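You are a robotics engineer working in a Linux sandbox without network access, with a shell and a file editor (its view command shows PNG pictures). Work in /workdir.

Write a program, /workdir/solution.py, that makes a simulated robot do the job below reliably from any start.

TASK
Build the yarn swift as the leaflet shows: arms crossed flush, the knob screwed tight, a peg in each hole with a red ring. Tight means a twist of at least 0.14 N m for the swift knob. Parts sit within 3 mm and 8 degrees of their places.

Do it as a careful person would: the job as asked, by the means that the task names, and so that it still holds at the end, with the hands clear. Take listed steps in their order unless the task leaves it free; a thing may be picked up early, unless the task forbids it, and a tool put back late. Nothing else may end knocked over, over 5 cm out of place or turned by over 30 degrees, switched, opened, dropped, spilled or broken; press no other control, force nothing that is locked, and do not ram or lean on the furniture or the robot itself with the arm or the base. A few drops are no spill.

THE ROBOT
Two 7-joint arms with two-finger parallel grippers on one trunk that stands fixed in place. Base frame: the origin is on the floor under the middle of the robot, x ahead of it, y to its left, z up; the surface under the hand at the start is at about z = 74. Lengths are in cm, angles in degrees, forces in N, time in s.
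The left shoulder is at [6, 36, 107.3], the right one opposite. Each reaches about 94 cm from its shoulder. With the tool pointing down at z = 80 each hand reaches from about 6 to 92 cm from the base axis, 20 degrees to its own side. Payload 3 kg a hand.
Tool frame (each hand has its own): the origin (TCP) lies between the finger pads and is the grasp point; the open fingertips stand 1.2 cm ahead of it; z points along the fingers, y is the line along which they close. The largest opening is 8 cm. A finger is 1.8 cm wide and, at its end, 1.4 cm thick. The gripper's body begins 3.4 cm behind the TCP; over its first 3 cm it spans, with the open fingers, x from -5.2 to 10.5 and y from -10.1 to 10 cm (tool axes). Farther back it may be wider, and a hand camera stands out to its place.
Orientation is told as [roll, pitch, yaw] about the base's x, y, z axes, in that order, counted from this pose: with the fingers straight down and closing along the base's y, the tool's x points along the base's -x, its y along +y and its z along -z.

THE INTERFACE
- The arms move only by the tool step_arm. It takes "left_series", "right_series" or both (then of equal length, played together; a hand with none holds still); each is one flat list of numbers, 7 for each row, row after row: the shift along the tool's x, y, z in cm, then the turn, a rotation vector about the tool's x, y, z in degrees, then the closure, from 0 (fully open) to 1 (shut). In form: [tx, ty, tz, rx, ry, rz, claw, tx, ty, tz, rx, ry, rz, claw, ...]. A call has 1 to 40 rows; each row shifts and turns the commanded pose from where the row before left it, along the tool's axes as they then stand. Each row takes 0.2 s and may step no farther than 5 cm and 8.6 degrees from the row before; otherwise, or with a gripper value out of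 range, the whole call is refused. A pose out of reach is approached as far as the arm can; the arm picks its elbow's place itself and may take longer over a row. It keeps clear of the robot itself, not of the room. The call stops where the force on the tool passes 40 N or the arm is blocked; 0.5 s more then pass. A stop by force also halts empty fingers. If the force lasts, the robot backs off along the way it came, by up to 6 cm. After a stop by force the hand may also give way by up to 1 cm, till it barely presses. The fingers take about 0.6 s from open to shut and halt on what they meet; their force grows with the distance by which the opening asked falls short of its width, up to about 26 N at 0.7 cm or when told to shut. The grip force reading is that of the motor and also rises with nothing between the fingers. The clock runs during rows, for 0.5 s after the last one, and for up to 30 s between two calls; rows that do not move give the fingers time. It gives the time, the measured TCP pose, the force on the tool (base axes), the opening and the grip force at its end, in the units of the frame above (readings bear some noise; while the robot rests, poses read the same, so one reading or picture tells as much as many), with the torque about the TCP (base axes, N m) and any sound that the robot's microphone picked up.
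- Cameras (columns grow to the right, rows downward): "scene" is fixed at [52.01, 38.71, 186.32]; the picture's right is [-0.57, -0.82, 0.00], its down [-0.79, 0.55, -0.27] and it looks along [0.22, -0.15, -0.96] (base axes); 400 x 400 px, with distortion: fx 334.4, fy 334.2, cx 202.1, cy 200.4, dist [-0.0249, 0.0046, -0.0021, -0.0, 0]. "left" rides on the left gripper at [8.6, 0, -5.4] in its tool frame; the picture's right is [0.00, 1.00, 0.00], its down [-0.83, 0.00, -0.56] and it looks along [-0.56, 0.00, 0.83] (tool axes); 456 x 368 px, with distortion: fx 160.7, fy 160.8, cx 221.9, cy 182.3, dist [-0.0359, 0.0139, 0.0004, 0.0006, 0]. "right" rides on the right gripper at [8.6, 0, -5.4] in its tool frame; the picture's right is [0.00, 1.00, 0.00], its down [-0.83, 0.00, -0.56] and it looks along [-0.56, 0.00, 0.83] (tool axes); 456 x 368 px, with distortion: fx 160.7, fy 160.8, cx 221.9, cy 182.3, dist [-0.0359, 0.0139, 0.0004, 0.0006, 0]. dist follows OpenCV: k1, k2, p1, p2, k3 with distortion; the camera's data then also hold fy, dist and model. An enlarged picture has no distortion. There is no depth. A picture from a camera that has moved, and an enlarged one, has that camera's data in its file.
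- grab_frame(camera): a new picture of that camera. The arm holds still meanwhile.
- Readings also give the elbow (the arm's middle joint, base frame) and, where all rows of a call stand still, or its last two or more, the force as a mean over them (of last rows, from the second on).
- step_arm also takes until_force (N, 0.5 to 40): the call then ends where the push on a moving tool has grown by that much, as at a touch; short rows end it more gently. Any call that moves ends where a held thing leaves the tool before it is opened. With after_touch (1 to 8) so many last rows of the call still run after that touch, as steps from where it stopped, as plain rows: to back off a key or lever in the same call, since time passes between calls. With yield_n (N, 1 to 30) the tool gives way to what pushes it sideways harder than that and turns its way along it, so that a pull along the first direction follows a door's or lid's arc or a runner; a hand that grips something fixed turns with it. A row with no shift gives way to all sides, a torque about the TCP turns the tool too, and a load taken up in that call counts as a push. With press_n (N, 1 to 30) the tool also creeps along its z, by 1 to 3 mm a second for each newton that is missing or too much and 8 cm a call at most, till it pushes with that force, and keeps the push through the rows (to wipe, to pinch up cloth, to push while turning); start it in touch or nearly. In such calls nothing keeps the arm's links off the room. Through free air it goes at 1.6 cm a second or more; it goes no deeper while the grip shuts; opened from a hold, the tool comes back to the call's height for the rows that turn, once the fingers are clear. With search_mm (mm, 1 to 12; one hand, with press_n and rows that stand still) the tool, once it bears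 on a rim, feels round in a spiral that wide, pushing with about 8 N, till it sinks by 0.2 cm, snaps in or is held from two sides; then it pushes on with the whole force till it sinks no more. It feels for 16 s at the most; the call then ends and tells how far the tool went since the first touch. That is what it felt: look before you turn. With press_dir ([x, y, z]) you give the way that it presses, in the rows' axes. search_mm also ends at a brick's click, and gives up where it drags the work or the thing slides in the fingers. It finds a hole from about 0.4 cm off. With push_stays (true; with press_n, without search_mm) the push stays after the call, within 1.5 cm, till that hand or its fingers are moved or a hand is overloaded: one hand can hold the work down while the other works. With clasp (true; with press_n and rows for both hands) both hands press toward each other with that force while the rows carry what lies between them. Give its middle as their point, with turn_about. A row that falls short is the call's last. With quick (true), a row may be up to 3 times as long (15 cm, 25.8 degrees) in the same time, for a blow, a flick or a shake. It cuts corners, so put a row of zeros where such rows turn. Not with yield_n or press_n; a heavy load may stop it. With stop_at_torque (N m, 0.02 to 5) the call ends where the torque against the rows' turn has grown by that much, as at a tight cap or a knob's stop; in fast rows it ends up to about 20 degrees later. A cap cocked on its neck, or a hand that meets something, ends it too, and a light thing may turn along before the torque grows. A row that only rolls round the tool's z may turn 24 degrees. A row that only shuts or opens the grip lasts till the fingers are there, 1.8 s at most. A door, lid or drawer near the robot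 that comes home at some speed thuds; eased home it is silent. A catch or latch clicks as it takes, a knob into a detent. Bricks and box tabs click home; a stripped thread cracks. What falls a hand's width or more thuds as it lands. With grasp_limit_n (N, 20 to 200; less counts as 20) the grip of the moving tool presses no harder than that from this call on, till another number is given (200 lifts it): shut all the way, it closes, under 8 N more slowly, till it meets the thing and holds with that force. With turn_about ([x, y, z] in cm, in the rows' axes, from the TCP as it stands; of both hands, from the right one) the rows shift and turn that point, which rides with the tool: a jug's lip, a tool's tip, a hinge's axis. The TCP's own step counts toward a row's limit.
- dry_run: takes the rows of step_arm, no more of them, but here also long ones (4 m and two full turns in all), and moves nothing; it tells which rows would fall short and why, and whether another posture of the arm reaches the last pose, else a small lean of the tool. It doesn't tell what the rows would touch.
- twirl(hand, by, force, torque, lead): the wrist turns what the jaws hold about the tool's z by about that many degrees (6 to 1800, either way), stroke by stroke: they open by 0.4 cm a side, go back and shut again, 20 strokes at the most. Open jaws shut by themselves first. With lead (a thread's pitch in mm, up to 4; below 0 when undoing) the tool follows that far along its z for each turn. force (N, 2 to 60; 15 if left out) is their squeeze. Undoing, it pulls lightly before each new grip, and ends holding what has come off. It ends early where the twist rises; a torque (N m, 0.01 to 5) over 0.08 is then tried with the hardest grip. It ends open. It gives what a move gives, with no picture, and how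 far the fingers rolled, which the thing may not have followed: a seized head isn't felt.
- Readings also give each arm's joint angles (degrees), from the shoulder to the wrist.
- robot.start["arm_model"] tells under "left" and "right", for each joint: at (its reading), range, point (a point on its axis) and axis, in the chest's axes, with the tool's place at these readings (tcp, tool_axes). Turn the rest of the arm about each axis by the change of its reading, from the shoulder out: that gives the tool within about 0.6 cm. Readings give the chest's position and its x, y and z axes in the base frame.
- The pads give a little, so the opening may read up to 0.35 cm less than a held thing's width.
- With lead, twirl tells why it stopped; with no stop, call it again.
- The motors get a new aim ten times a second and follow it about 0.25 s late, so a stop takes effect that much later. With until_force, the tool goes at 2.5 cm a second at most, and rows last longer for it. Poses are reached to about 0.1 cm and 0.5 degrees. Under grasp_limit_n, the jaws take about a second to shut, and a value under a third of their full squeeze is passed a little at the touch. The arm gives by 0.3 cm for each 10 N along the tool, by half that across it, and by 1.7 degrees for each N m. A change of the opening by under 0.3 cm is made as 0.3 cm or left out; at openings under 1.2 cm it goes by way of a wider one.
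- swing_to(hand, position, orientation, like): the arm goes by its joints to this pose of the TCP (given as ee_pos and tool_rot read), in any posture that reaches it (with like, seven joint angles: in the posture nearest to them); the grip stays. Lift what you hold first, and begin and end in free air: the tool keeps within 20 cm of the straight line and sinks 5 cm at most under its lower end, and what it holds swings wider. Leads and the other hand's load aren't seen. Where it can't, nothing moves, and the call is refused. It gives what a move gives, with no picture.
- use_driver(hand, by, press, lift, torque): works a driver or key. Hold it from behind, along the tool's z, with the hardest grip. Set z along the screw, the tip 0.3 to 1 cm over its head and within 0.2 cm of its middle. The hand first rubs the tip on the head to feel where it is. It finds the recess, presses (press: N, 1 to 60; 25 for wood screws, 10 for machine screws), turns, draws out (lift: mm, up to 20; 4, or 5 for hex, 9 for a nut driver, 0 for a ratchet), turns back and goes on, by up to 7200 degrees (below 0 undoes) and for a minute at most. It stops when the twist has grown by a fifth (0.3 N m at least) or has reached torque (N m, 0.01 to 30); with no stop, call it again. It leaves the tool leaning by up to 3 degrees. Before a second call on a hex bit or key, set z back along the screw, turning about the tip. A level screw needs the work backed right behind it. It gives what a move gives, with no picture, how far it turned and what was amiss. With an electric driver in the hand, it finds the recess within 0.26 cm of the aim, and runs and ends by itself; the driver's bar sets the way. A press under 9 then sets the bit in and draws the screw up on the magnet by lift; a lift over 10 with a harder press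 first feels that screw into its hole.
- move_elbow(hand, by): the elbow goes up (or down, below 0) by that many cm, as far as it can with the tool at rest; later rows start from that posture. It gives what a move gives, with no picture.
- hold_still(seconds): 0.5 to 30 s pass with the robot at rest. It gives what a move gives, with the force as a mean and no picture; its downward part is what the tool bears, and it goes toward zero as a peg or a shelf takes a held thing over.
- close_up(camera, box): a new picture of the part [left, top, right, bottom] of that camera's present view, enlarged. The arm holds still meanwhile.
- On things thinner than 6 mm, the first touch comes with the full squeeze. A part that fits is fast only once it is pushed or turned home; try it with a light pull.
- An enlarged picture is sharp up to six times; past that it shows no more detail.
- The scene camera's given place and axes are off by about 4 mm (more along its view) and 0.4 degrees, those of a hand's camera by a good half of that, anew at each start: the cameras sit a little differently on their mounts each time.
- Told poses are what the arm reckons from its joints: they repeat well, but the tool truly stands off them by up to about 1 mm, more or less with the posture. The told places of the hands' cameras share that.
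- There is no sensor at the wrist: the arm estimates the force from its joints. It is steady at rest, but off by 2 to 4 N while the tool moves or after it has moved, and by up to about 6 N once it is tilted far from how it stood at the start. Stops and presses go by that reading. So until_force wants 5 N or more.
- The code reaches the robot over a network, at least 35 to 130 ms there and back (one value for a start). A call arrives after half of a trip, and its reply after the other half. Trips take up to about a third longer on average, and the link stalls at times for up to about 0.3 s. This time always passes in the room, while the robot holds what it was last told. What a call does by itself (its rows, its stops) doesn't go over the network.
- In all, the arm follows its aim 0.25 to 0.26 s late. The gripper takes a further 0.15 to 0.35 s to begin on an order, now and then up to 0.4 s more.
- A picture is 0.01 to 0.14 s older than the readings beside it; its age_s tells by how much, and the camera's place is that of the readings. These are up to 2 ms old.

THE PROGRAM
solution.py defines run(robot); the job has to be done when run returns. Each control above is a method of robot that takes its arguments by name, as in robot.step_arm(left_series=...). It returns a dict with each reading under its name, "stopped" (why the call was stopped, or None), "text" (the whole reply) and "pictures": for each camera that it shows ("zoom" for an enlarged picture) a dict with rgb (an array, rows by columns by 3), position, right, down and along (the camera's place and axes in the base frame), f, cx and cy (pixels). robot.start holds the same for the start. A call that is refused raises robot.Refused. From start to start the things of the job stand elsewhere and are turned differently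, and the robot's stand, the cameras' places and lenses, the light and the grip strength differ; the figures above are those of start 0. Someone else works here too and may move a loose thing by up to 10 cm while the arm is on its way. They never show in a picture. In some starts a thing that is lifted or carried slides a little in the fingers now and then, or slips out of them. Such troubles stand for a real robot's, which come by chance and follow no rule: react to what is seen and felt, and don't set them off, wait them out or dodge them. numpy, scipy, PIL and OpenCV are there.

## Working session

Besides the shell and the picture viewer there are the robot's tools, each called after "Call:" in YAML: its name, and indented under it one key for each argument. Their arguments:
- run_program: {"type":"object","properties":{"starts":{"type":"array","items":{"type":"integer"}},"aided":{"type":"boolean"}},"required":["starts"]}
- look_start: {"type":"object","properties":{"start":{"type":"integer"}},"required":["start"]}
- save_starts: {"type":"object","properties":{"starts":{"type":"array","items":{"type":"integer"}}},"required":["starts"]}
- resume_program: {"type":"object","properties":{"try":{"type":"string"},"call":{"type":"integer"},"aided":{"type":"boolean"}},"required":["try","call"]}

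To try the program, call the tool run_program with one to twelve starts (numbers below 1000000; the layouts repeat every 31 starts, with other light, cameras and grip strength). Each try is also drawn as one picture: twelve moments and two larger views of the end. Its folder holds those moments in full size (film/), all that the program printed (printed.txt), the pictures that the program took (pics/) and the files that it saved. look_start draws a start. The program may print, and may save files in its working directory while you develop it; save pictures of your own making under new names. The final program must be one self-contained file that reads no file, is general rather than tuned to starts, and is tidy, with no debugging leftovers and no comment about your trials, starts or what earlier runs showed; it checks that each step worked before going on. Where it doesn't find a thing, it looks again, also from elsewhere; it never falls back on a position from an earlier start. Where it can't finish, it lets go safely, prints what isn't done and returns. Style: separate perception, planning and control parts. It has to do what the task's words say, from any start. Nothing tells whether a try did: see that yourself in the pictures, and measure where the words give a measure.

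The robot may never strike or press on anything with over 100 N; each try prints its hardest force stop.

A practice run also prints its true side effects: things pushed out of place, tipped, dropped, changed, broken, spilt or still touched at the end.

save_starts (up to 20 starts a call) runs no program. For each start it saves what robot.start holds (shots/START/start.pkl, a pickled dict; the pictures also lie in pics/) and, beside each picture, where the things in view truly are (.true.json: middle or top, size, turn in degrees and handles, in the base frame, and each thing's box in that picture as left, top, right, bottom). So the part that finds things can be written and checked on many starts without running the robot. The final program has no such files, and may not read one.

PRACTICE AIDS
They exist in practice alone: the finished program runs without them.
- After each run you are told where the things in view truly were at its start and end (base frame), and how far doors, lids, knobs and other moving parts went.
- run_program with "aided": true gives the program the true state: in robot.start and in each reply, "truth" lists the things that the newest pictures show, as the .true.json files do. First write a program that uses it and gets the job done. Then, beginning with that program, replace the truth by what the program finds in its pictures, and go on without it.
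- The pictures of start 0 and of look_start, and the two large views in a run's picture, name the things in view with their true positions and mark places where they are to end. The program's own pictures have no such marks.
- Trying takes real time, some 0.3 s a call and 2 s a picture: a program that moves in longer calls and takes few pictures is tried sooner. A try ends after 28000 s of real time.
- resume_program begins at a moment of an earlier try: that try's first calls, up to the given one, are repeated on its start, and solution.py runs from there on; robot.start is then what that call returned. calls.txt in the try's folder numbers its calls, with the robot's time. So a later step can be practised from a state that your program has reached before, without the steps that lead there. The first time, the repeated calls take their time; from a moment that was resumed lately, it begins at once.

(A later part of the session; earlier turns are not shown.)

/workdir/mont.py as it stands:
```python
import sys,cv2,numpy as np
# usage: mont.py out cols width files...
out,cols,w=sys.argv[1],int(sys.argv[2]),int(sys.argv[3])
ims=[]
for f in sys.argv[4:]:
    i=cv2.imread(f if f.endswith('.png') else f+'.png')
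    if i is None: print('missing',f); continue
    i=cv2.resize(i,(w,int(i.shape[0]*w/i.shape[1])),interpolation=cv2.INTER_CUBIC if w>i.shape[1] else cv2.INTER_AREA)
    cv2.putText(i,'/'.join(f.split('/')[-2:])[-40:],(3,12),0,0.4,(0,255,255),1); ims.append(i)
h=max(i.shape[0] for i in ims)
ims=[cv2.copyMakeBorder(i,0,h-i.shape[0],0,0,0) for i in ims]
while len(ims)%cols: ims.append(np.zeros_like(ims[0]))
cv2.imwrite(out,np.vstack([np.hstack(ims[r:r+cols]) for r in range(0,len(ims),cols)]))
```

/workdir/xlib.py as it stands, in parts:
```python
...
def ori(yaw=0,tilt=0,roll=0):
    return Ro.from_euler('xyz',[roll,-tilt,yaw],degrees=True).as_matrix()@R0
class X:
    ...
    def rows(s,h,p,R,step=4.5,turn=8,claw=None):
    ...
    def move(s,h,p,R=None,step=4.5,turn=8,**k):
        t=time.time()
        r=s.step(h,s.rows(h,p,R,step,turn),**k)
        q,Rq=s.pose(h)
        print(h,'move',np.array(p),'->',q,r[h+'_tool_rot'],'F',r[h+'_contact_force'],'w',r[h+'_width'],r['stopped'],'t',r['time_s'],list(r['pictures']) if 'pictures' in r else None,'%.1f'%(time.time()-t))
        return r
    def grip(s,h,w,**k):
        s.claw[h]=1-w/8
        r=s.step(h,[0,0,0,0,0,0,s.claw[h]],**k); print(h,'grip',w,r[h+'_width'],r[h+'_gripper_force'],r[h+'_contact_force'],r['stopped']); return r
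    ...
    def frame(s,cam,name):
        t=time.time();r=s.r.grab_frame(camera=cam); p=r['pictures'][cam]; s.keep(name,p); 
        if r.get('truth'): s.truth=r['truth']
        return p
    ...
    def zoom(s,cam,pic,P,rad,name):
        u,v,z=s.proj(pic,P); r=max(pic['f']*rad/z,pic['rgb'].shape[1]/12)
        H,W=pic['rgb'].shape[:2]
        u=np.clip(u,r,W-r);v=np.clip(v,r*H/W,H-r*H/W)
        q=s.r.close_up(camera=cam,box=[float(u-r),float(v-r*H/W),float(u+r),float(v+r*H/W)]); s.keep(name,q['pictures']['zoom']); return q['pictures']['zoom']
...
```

```bash
cd /workdir; grep -n "" runs/010_start3/calls.txt | sed -n 316,322p; cat > e8.py <<'E'
def run(robot):
    x=X(robot); x.claw['left']=1-5/8; x.claw['right']=1-5/8
    def tr():
        x.frame('scene','s'); print('   ',[(t['name'][:8],t['centre'],t['yaw'],t['tilt']) for t in x.truth if 'leaf' not in t['name']])
    def show(r,tag=''): x.last=r; print(tag,r['right_ee_pos'],r['right_tool_rot'],r['right_contact_force'],r['right_wrist_torque'],r['right_width'],[l for l in r['text'].split('\n') if not l.startswith(('left','chest','right'))])
    h='right'
    x.move(h,[66.2,10.1,95],ori(0)); x.move(h,[66.2,10.1,95],ori(0))
    x.move(h,[66,-21,95],ori(0)); tr()
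    T={t['name']:t for t in x.truth}
    x.move(h,[68,-21,90],ori(0))
    p=x.frame(h,'a0'); x.zoom(h,p,[81,-21,80],8,'a1')
    x.grip(h,3.2)
    for k,(py,arm,sg) in enumerate([(-26,'lower',1),(-21,'upper',1)]):
        x.move(h,[81,py,90],ori(0)); x.move(h,[81,py,88],ori(0))
        p=x.frame(h,'b%d'%k); x.zoom(h,p,[81,py,84.4],3,'c%d'%k)
        x.move(h,[81,py,82.6],ori(0),step=1)
        x.grip(h,0)
        for i in range(3): x.move(h,[81,py,83.2+i*0.8],ori(0),step=1)
        x.move(h,[81,py,95],ori(0))
        p=x.frame(h,'d%d'%k); x.zoom(h,p,[81,py,91],6,'e%d'%k);x.zoom(h,p,[81,py,87.5],2,'f%d'%k)
        tr(); T={t['name']:t for t in x.truth}
        a=T[arm+' swift arm']; d=np.array([np.cos(np.radians(a['yaw'])),np.sin(np.radians(a['yaw']))])
        if d[1]>0: d=-d
        H=np.array(a['centre'][:2])+12.5*d
        x.move(h,[H[0],H[1],95],ori(0));x.move(h,[H[0],H[1],90.5],ori(0),step=2)
        p=x.frame(h,'g%d'%k); x.zoom(h,p,[H[0],H[1],81.5],2,'h%d'%k)
        x.move(h,[H[0],H[1],87],ori(0),step=0.3,until_force=6); tr()
        p=x.frame(h,'i%d'%k); x.zoom(h,p,[H[0],H[1],81.5],2,'j%d'%k)
        x.grip(h,3.2); x.move(h,[H[0],H[1],96],ori(0)); tr()
E
cat xlib.py e8.py > solution.py
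```

```text
316:316 455.3 s step_arm
317:317 456.4 s hold_still
318:318 456.5 s grab_frame
319:319 457.3 s step_arm
320:320 459.1 s step_arm
321:321 459.8 s step_arm
322:322 461.5 s step_arm
```

Call:
resume_program:
  try: "010_start3"
  call: 318
  aided: true

```text
start 3: the program ran to its end; ended at 504 s after 58 calls; force stops 0; side effects: none; picture: runs/011_start3/film.png
truly, at the start (base frame, cm): swift foot middle [76.6, 20.9, 78.2], turned 26.0 degrees; bearing ring middle [72.4, -4.3, 74.5], turned -37.0 degrees; lower swift arm middle [77.1, 38.8, 75.0], turned -4.0 degrees; upper swift arm middle [81.2, 59.4, 75.0], turned -141.0 degrees; skein peg middle [81.0, -11.0, 79.9], turned -90.0 degrees; skein peg middle [81.0, -16.0, 79.9], turned -90.0 degrees; skein peg middle [81.0, -21.0, 79.9], turned -90.0 degrees; skein peg middle [81.0, -26.0, 79.9], turned -90.0 degrees; swift knob middle [71.0, -15.8, 75.3], turned 123.0 degrees
truly, at the end (base frame, cm): swift foot middle [66.2, 10.1, 78.2], turned -69.0 degrees; lower swift arm middle [66.2, 10.2, 80.0], turned -137.0 degrees; upper swift arm middle [66.2, 10.2, 80.0], turned 133.0 degrees; skein peg middle [81.0, -11.0, 79.9], turned -90.0 degrees; skein peg middle [81.0, -16.0, 79.9], turned -90.0 degrees; skein peg middle [72.0, 4.4, 81.8], turned -142.0 degrees; skein peg middle [74.0, -12.2, 74.8], turned -38.0 degrees; swift knob middle [66.2, 10.1, 82.5], turned -31.0 degrees; leaflet middle [102.4, 11.1, 87.3], turned -87.0 degrees
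 81 -21  88] -> [ 81.03 -21.05  88.02] [-0.1, -0.2, 0.0] F [0.4, -1.1, 0.1] w 3.19 None t 487.5 [] 0.4
right move [ 81.  -21.   82.6] -> [ 81.   -21.04  82.63] [-0.1, -0.2, 0.0] F [-0.2, 0.0, -0.5] w 3.19 None t 489.5 [] 0.8
right grip 0 1.3 36.2 [0.1, -0.1, -0.6] None
right move [ 81.  -21.   83.2] -> [ 81.   -20.91  83.16] [-0.1, 0.3, 0.0] F [-1.2, -0.7, -2.6] w 1.3 None t 491.4 [] 0.6
right move [ 81. -21.  84.] -> [ 81.   -21.03  83.96] [0.4, -0.2, 0.0] F [-0.4, -1.5, -1.3] w 1.3 None t 492.2 [] 0.6
right move [ 81.  -21.   84.8] -> [ 81.   -21.07  84.86] [-0.1, -0.2, 0.0] F [-0.3, -1.4, -2.3] w 1.3 None t 493.0 [] 0.6
right move [ 81 -21  95] -> [ 80.98 -20.9   95.02] [0.0, 0.3, 0.0] F [0.4, -0.2, -0.8] w 1.3 None t 494.1 [] 0.9
    [('swift fo', [66.2, 10.1, 78.2], -69.0, 0), ('lower sw', [66.2, 10.2, 80.0], -137.0, 0), ('upper sw', [66.2, 10.2, 80.0], 134.0, 0), ('skein pe', [81.0, -11.0, 79.9], -90.0, 0), ('skein pe', [81.0, -16.0, 79.9], -90.0, 0), ('skein pe', [81.0, -20.9, 92.3], -90.0, 1), ('skein pe', [74.0, -12.2, 74.8], -38.0, 90), ('swift kn', [66.2, 10.1, 82.5], -31.0, 0)]
right move [74.88  1.21 95.  ] -> [74.92  1.14 94.95] [0.1, 0.2, 0.0] F [0.7, 0.1, -0.3] w 1.3 None t 497.2 [] 2.1
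right move [74.88  1.21 90.5 ] -> [74.87  1.2  90.54] [-0.3, -0.2, 0.0] F [0.1, -0.6, -0.1] w 1.3 None t 498.4 [] 0.9
right move [74.88  1.21 87.  ] -> [74.9   1.19 88.27] [0.1, -0.2, 0.0] F [0.2, -0.6, 1.3] w 1.3 stopped in row 11 (right hand): the force on the tool changed by as much as was asked; the commanded pose now lies on the row's line, as far along as the tool got t 501.3 [] 3.1
    [('swift fo', [66.2, 10.1, 78.2], -69.0, 0), ('lower sw', [66.2, 10.2, 80.0], -136.0, 0), ('upper sw', [66.2, 10.2, 80.1], 134.0, 4), ('skein pe', [81.0, -11.0, 79.9], -90.0, 0), ('skein pe', [81.0, -16.0, 79.9], -90.0, 0), ('skein pe', [74.9, 1.2, 85.5], -90.0, 0), ('skein pe', [74.0, -12.2, 74.8], -38.0, 90), ('swift kn', [66.2, 10.1, 82.5], -31.0, 0)]
right grip 3.2 3.19 0.0 [0.3, -1.5, 0.3] None
right move [74.88  1.21 96.  ] -> [74.98  1.25 95.97] [0.0, 0.2, 0.0] F [0.5, -0.5, 0.5] w 3.19 None t 503.9 [] 1.3
    [('swift fo', [66.2, 10.1, 78.2], -69.0, 0), ('lower sw', [66.2, 10.2, 80.0], -137.0, 0), ('upper sw', [66.2, 10.2, 80.0], 133.0, 0), ('skein pe', [81.0, -11.0, 79.9], -90.0, 0), ('skein pe', [81.0, -16.0, 79.9], -90.0, 0), ('skein pe', [72.0, 4.4, 81.8], -142.0, 89), ('skein pe', [74.0, -12.2, 74.8], -38.0, 90), ('swift kn', [66.2, 10.1, 82.5], -31.0, 0)]
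```

```bash
cd /workdir; cut -c1-420 runs/011_start3/printed.txt; cd runs/011_start3; python3 ../../mont.py /tmp/a.png 4 456 a0 a1 b0 c0 d0 e0 f0 g0 h0 j0 h1 j1
```

```text
right move [66.2 10.1 95. ] -> [66.16 10.13 94.97] [-0.1, -0.1, -0.1] F [0.2, -1.8, 0.0] w 4.96 None t 457.8 [] 0.7
right move [66.2 10.1 95. ] -> [66.19 10.1  95.  ] [-0.1, -0.1, -0.1] F [-0.8, -1.5, -0.5] w 4.96 None t 458.6 [] 0.4
right move [ 66 -21  95] -> [ 66.08 -21.01  95.07] [-0.1, -0.1, -0.1] F [-0.4, -1.5, 0.1] w 4.96 None t 461.3 [] 1.4
    [('swift fo', [66.2, 10.1, 78.2], -69.0, 0), ('lower sw', [66.2, 10.2, 80.0], -137.0, 0), ('upper sw', [66.2, 10.1, 80.0], 134.0, 0), ('skein pe', [81.0, -11.0, 79.9], -90.0, 0), ('skein pe', [81.0, -16.0, 79.9], -90.0, 0), ('skein pe', [81.0, -21.0, 79.9], -90.0, 0), ('skein pe', [81.0, -26.0, 79.9], -90.0, 0), ('swift kn', [66.2, 10.1, 82.5], -31.0, 0)]
right move [ 68 -21  90] -> [ 68.03 -21.03  89.94] [0.3, 0.1, 0.4] F [0.1, -0.8, 1.1] w 4.96 None t 463.1 [] 0.9
right grip 3.2 3.17 0.0 [0.2, -0.7, 1.0] None
right move [ 81 -26  90] -> [ 81.01 -25.88  90.01] [-0.2, 0.0, 0.0] F [-0.1, -0.9, -0.9] w 3.17 None t 466.6 [] 1.1
right move [ 81 -26  88] -> [ 80.92 -26.11  87.95] [-0.2, 0.0, 0.0] F [-0.3, -1.2, -1.4] w 3.17 None t 468.2 [] 0.8
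right move [ 81.  -26.   82.6] -> [ 81.03 -25.92  82.67] [0.3, 0.0, 0.0] F [-0.4, -1.1, -0.3] w 3.17 None t 470.1 [] 0.9
right grip 0 1.3 35.8 [-0.4, -1.1, -0.5] None
right move [ 81.  -26.   83.2] -> [ 81.03 -25.98  83.16] [-0.1, 0.0, 0.0] F [0.0, 0.4, -1.7] w 1.3 None t 472.3 [] 0.7
right move [ 81. -26.  84.] -> [ 80.98 -26.13  84.06] [0.0, 0.0, -0.1] F [0.2, -0.4, -1.7] w 1.3 None t 473.1 [] 0.7
right move [ 81.  -26.   84.8] -> [ 80.97 -25.91  84.79] [0.0, 0.1, 0.0] F [0.0, -0.5, -2.1] w 1.3 None t 473.9 [] 0.6
right move [ 81 -26  95] -> [ 80.96 -26.08  94.93] [0.0, 0.2, -0.1] F [-0.5, -1.9, -1.3] w 1.3 None t 475.0 [] 0.9
    [('swift fo', [66.2, 10.1, 78.2], -69.0, 0), ('lower sw', [66.2, 10.2, 80.0], -137.0, 0), ('upper sw', [66.2, 10.1, 80.0], 134.0, 0), ('skein pe', [81.0, -11.0, 79.9], -90.0, 0), ('skein pe', [81.0, -16.0, 79.9], -90.0, 0), ('skein pe', [81.0, -21.0, 79.9], -90.0, 0), ('skein pe', [80.9, -26.1, 92.2], -90.0, 0), ('swift kn', [66.2, 10.1, 82.5], -31.0, 0)]
right move [57.06  1.68 95.  ] -> [57.05  1.65 94.92] [0.0, -0.2, -0.2] F [0.7, -2.0, -0.2] w 1.3 None t 477.8 [] 1.8
right move [57.06  1.68 90.5 ] -> [57.11  1.75 90.49] [0.1, -0.1, 0.4] F [-0.4, -1.9, 0.6] w 1.3 None t 479.0 [] 0.9
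right move [57.06  1.68 87.  ] -> [57.12  1.64 88.21] [0.0, -0.1, -0.1] F [0.8, -1.9, 3.1] w 1.3 stopped in row 11 (right hand): the force on the tool changed by as much as was asked; the commanded pose now lies on the row's line, as far along as the tool got t 481.9 [] 2.5
    [('swift fo', [66.2, 10.1, 78.2], -69.0, 0), ('lower sw', [66.2, 10.1, 80.1], -136.0, 5), ('upper sw', [66.2, 10.2, 80.1], 134.0, 5), ('skein pe', [81.0, -11.0, 79.9], -90.0, 0), ('skein pe', [81.0, -16.0, 79.9], -90.0, 0), ('skein pe', [81.0, -21.0, 79.9], -90.0, 0), ('skein pe', [57.1, 1.6, 85.5], -90.0, 0), ('swift kn', [66.2, 10.1, 82.5], -31.0, 0)]
right grip 3.2 3.19 0.1 [1.3, -1.7, 0.7] None
right move [57.06  1.68 96.  ] -> [57.    1.71 96.06] [0.1, -0.1, -0.1] F [0.0, -0.6, -0.8] w 3.19 None t 484.4 [] 1.1
    [('swift fo', [66.2, 10.1, 78.2], -69.0, 0), ('lower sw', [66.2, 10.2, 80.0], -137.0, 0), ('upper sw', [66.2, 10.2, 80.0], 134.0, 0), ('skein pe', [81.0, -11.0, 79.9], -90.0, 0), ('skein pe', [81.0, -16.0, 79.9], -90.0, 0), ('skein pe', [81.0, -21.0, 79.9], -90.0, 0), ('skein pe', [62.0, 1.6, 79.9], 138.0, 116), ('swift kn', [66.2, 10.1, 82.5], -31.0, 0)]
right move [ 81 -21  90] -> [ 81.03 -20.96  89.92] [-0.1, 0.4, 0.1] F [-1.3, -0.1, 0.2] w 3.19 None t 486.7 [] 1.3
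right move [ 81 -21  88] -> [ 81.03 -21.05  88.02] [-0.1, -0.2, 0.0] F [0.4, -1.1, 0.1] w 3.19 None t 487.5 [] 0.4
right move [ 81.  -21.   82.6] -> [ 81.   -21.04  82.63] [-0.1, -0.2, 0.0] F [-0.2, 0.0, -0.5] w 3.19 None t 489.5 [] 0.8
right grip 0 1.3 36.2 [0.1, -0.1, -0.6] None
right move [ 81.  -21.   83.2] -> [ 81.   -20.91  83.16] [-0.1, 0.3, 0.0] F [-1.2, -0.7, -2.6] w 1.3 None t 491.4 [] 0.6
right move [ 81. -21.  84.] -> [ 81.   -21.03  83.96] [0.4, -0.2, 0.0] F [-0.4, -1.5, -1.3] w 1.3 None t 492.2 [] 0.6
right move [ 81.  -21.   84.8] -> [ 81.   -21.07  84.86] [-0.1, -0.2, 0.0] F [-0.3, -1.4, -2.3] w 1.3 None t 493.0 [] 0.6
right move [ 81 -21  95] -> [ 80.98 -20.9   95.02] [0.0, 0.3, 0.0] F [0.4, -0.2, -0.8] w 1.3 None t 494.1 [] 0.9
    [('swift fo', [66.2, 10.1, 78.2], -69.0, 0), ('lower sw', [66.2, 10.2, 80.0], -137.0, 0), ('upper sw', [66.2, 10.2, 80.0], 134.0, 0), ('skein pe', [81.0, -11.0, 79.9], -90.0, 0), ('skein pe', [81.0, -16.0, 79.9], -90.0, 0), ('skein pe', [81.0, -20.9, 92.3], -90.0, 1), ('skein pe', [74.0, -12.2, 74.8], -38.0, 90), ('swift kn', [66.2, 10.1, 82.5], -31.0, 0)]
right move [74.88  1.21 95.  ] -> [74.92  1.14 94.95] [0.1, 0.2, 0.0] F [0.7, 0.1, -0.3] w 1.3 None t 497.2 [] 2.1
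right move [74.88  1.21 90.5 ] -> [74.87  1.2  90.54] [-0.3, -0.2, 0.0] F [0.1, -0.6, -0.1] w 1.3 None t 498.4 [] 0.9
right move [74.88  1.21 87.  ] -> [74.9   1.19 88.27] [0.1, -0.2, 0.0] F [0.2, -0.6, 1.3] w 1.3 stopped in row 11 (right hand): the force on the tool changed by as much as was asked; the commanded pose now lies on the row's line, as far along as the tool got t 501.3 [] 3.1
    [('swift fo', [66.2, 10.1, 78.2], -69.0, 0), ('lower sw', [66.2, 10.2, 80.0], -136.0, 0), ('upper sw', [66.2, 10.2, 80.1], 134.0, 4), ('skein pe', [81.0, -11.0, 79.9], -90.0, 0), ('skein pe', [81.0, -16.0, 79.9], -90.0, 0), ('skein pe', [74.9, 1.2, 85.5], -90.0, 0), ('skein pe', [74.0, -12.2, 74.8], -38.0, 90), ('swift kn', [66.2, 10.1, 82.5], -31.0, 0)]
right grip 3.2 3.19 0.0 [0.3, -1.5, 0.3] None
right move [74.88  1.21 96.  ] -> [74.98  1.25 95.97] [0.0, 0.2, 0.0] F [0.5, -0.5, 0.5] w 3.19 None t 503.9 [] 1.3
    [('swift fo', [66.2, 10.1, 78.2], -69.0, 0), ('lower sw', [66.2, 10.2, 80.0], -137.0, 0), ('upper sw', [66.2, 10.2, 80.0], 133.0, 0), ('skein pe', [81.0, -11.0, 79.9], -90.0, 0), ('skein pe', [81.0, -16.0, 79.9], -90.0, 0), ('skein pe', [72.0, 4.4, 81.8], -142.0, 89), ('skein pe', [74.0, -12.2, 74.8], -38.0, 90), ('swift kn', [66.2, 10.1, 82.5], -31.0, 0)]
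```

View /tmp/a.png

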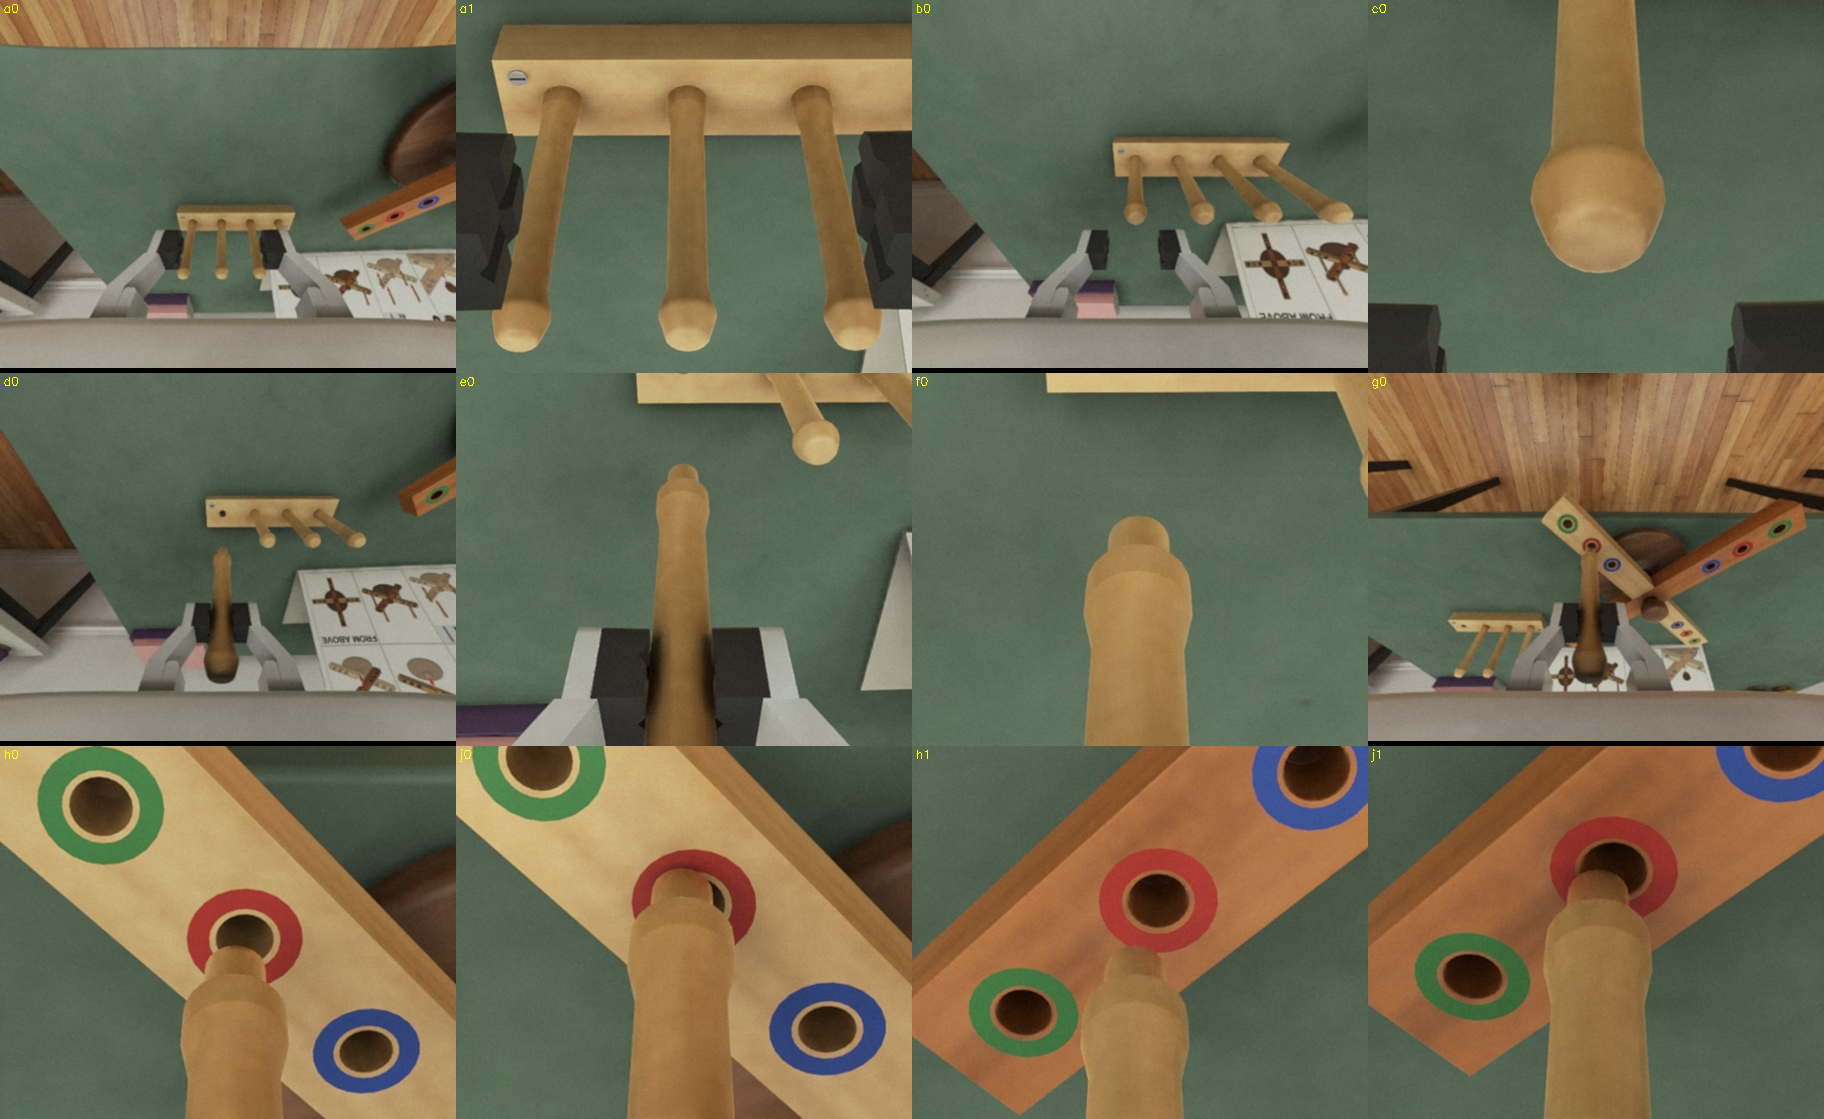

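```bash
cd /workdir; python3 mont.py /tmp/a.png 6 304 $(for s in $(seq 0 23); do echo shots/$s/pics/000_left; done); cat > t_edge.py <<'E'
import pickle,json,numpy as np,cv2
def proj(p,P):
    d=np.array(P,float)-p['position']; z=d@p['along']; x=d@p['right']/z;y=d@p['down']/z
    k=p['dist']; r2=x*x+y*y; g=1+k[0]*r2+k[1]*r2*r2
    return np.stack([p['cx']+p['f']*x*g,p['cy']+p['f']*y*g],-1)
for s in range(31):
    d=pickle.load(open(f'shots/{s}/start.pkl','rb')); o=[]
    for h in ('left','right'):
        p=d['pictures'][h]; xs=np.arange(45,70,0.1); e=[]
        for y in (np.clip(p['position'][1],-35,60)+np.array([-8,8])):
            uv=proj(p,np.stack([xs,xs*0+y,xs*0+74],1)).astype(np.float32)
            c=cv2.remap(p['rgb'],uv[None,:,0],uv[None,:,1],1)[0].astype(float)+3
            g=np.log(c[:,1]/c[:,0])>0
            e.append(round(xs[np.argmax(g)],1))
        o.append((e,c[-60:].mean(0).round().tolist()))
    leaf=[(t['centre'],t['yaw']) for c in('scene','left','right') for t in json.load(open(f'shots/{s}/pics/000_{c}.true.json'))['things'] if 'leaf' in t['name']]
    print(s,[(list(map(float,a)),b) for a,b in o],leaf[:1])
E
python3 t_edge.py
```

```text
0 [([57.0, 57.1], [85.0, 97.0, 82.0]), ([56.9, 56.9], [84.0, 95.0, 80.0])] []
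1 [([52.2, 52.3], [106.0, 125.0, 103.0]), ([51.1, 51.0], [97.0, 113.0, 94.0])] []
2 [([51.9, 51.9], [122.0, 136.0, 115.0]), ([50.3, 50.3], [122.0, 140.0, 120.0])] [([98.1, 1.1, 87.3], -102.0)]
3 [([55.5, 55.7], [95.0, 110.0, 90.0]), ([56.9, 56.8], [85.0, 101.0, 84.0])] []
4 [([52.0, 52.1], [188.0, 165.0, 134.0]), ([51.2, 51.2], [75.0, 91.0, 77.0])] []
5 [([52.0, 51.9], [182.0, 154.0, 113.0]), ([51.7, 51.7], [100.0, 116.0, 98.0])] []
6 [([56.9, 56.9], [164.0, 149.0, 101.0]), ([56.9, 56.8], [109.0, 117.0, 95.0])] []
7 [([52.5, 52.4], [105.0, 126.0, 106.0]), ([52.4, 52.3], [105.0, 125.0, 105.0])] []
8 [([52.4, 52.3], [117.0, 118.0, 89.0]), ([51.7, 51.6], [90.0, 109.0, 95.0])] []
9 [([52.0, 52.0], [71.0, 90.0, 84.0]), ([51.9, 51.9], [115.0, 136.0, 123.0])] []
10 [([52.3, 52.3], [105.0, 111.0, 95.0]), ([51.9, 51.9], [99.0, 118.0, 106.0])] []
11 [([52.3, 52.3], [76.0, 92.0, 87.0]), ([50.4, 50.4], [82.0, 105.0, 98.0])] []
12 [([55.9, 56.0], [132.0, 152.0, 137.0]), ([56.8, 56.8], [119.0, 140.0, 126.0])] []
13 [([51.6, 51.6], [88.0, 106.0, 94.0]), ([51.7, 51.7], [79.0, 96.0, 87.0])] []
14 [([56.1, 56.2], [103.0, 127.0, 119.0]), ([57.1, 57.1], [110.0, 142.0, 137.0])] []
15 [([51.5, 51.5], [106.0, 130.0, 113.0]), ([50.6, 50.6], [86.0, 108.0, 90.0])] []
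16 [([52.4, 52.4], [164.0, 130.0, 88.0]), ([52.1, 52.0], [95.0, 108.0, 87.0])] []
17 [([51.3, 51.4], [96.0, 116.0, 101.0]), ([51.2, 51.2], [102.0, 122.0, 105.0])] []
18 [([51.7, 51.6], [182.0, 161.0, 139.0]), ([51.3, 51.3], [103.0, 117.0, 102.0])] []
19 [([51.5, 51.6], [118.0, 145.0, 134.0]), ([52.5, 52.4], [129.0, 149.0, 141.0])] []
20 [([52.1, 52.1], [92.0, 108.0, 92.0]), ([52.1, 52.1], [91.0, 104.0, 90.0])] []
21 [([52.2, 52.2], [202.0, 168.0, 128.0]), ([50.5, 50.6], [111.0, 134.0, 123.0])] []
22 [([51.8, 51.8], [91.0, 116.0, 104.0]), ([51.8, 51.7], [101.0, 123.0, 107.0])] []
23 [([55.8, 55.8], [112.0, 137.0, 123.0]), ([55.2, 55.3], [104.0, 124.0, 109.0])] []
24 [([57.1, 57.0], [77.0, 91.0, 79.0]), ([56.4, 56.3], [110.0, 128.0, 109.0])] []
25 [([51.6, 51.5], [97.0, 111.0, 93.0]), ([51.4, 51.4], [68.0, 85.0, 74.0])] []
26 [([52.1, 52.1], [197.0, 172.0, 120.0]), ([52.2, 52.1], [101.0, 127.0, 109.0])] []
27 [([51.9, 52.0], [129.0, 149.0, 127.0]), ([52.2, 52.2], [142.0, 156.0, 131.0])] []
28 [([52.1, 52.0], [91.0, 104.0, 91.0]), ([51.6, 51.6], [111.0, 124.0, 107.0])] []
29 [([51.8, 51.8], [101.0, 110.0, 89.0]), ([52.3, 52.3], [103.0, 118.0, 98.0])] []
30 [([52.3, 52.3], [101.0, 120.0, 104.0]), ([51.0, 51.2], [87.0, 105.0, 93.0])] []
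```

View /tmp/a.png

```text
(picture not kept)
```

```bash
cd /workdir; cat > e9.py <<'E'
def both(x,pl,pr,R):
    a=x.rows('left',pl,R); b=x.rows('right',pr,R)
    n=max(len(a),len(b))
    a+=[0,0,0,0,0,0,0]*((n-len(a))//7); b+=[0,0,0,0,0,0,0]*((n-len(b))//7)
    x.last=x.r.step_arm(left_series=a,right_series=b)
def run(robot):
    x=X(robot); R=ori(0,8); T={}
    def note():
        for t in x.truth: T[(t['name'],tuple(t['centre']))]=t
    note()
    both(x,[62,54,103],[62,-2,103],R)
    x.frame('left','s0'); note(); x.frame('right','s2'); note()
    both(x,[62,26,103],[62,-28,103],R)
    x.frame('left','s1'); note(); x.frame('right','s3'); note()
    both(x,[45,48,105],[45,-48,105],ori(0))
    x.frame('scene','s4'); note()
    pickle.dump(list(T.values()),open('truth.pkl','wb'))
E
cat xlib.py e9.py > solution.py
```

```text
(no output)
```

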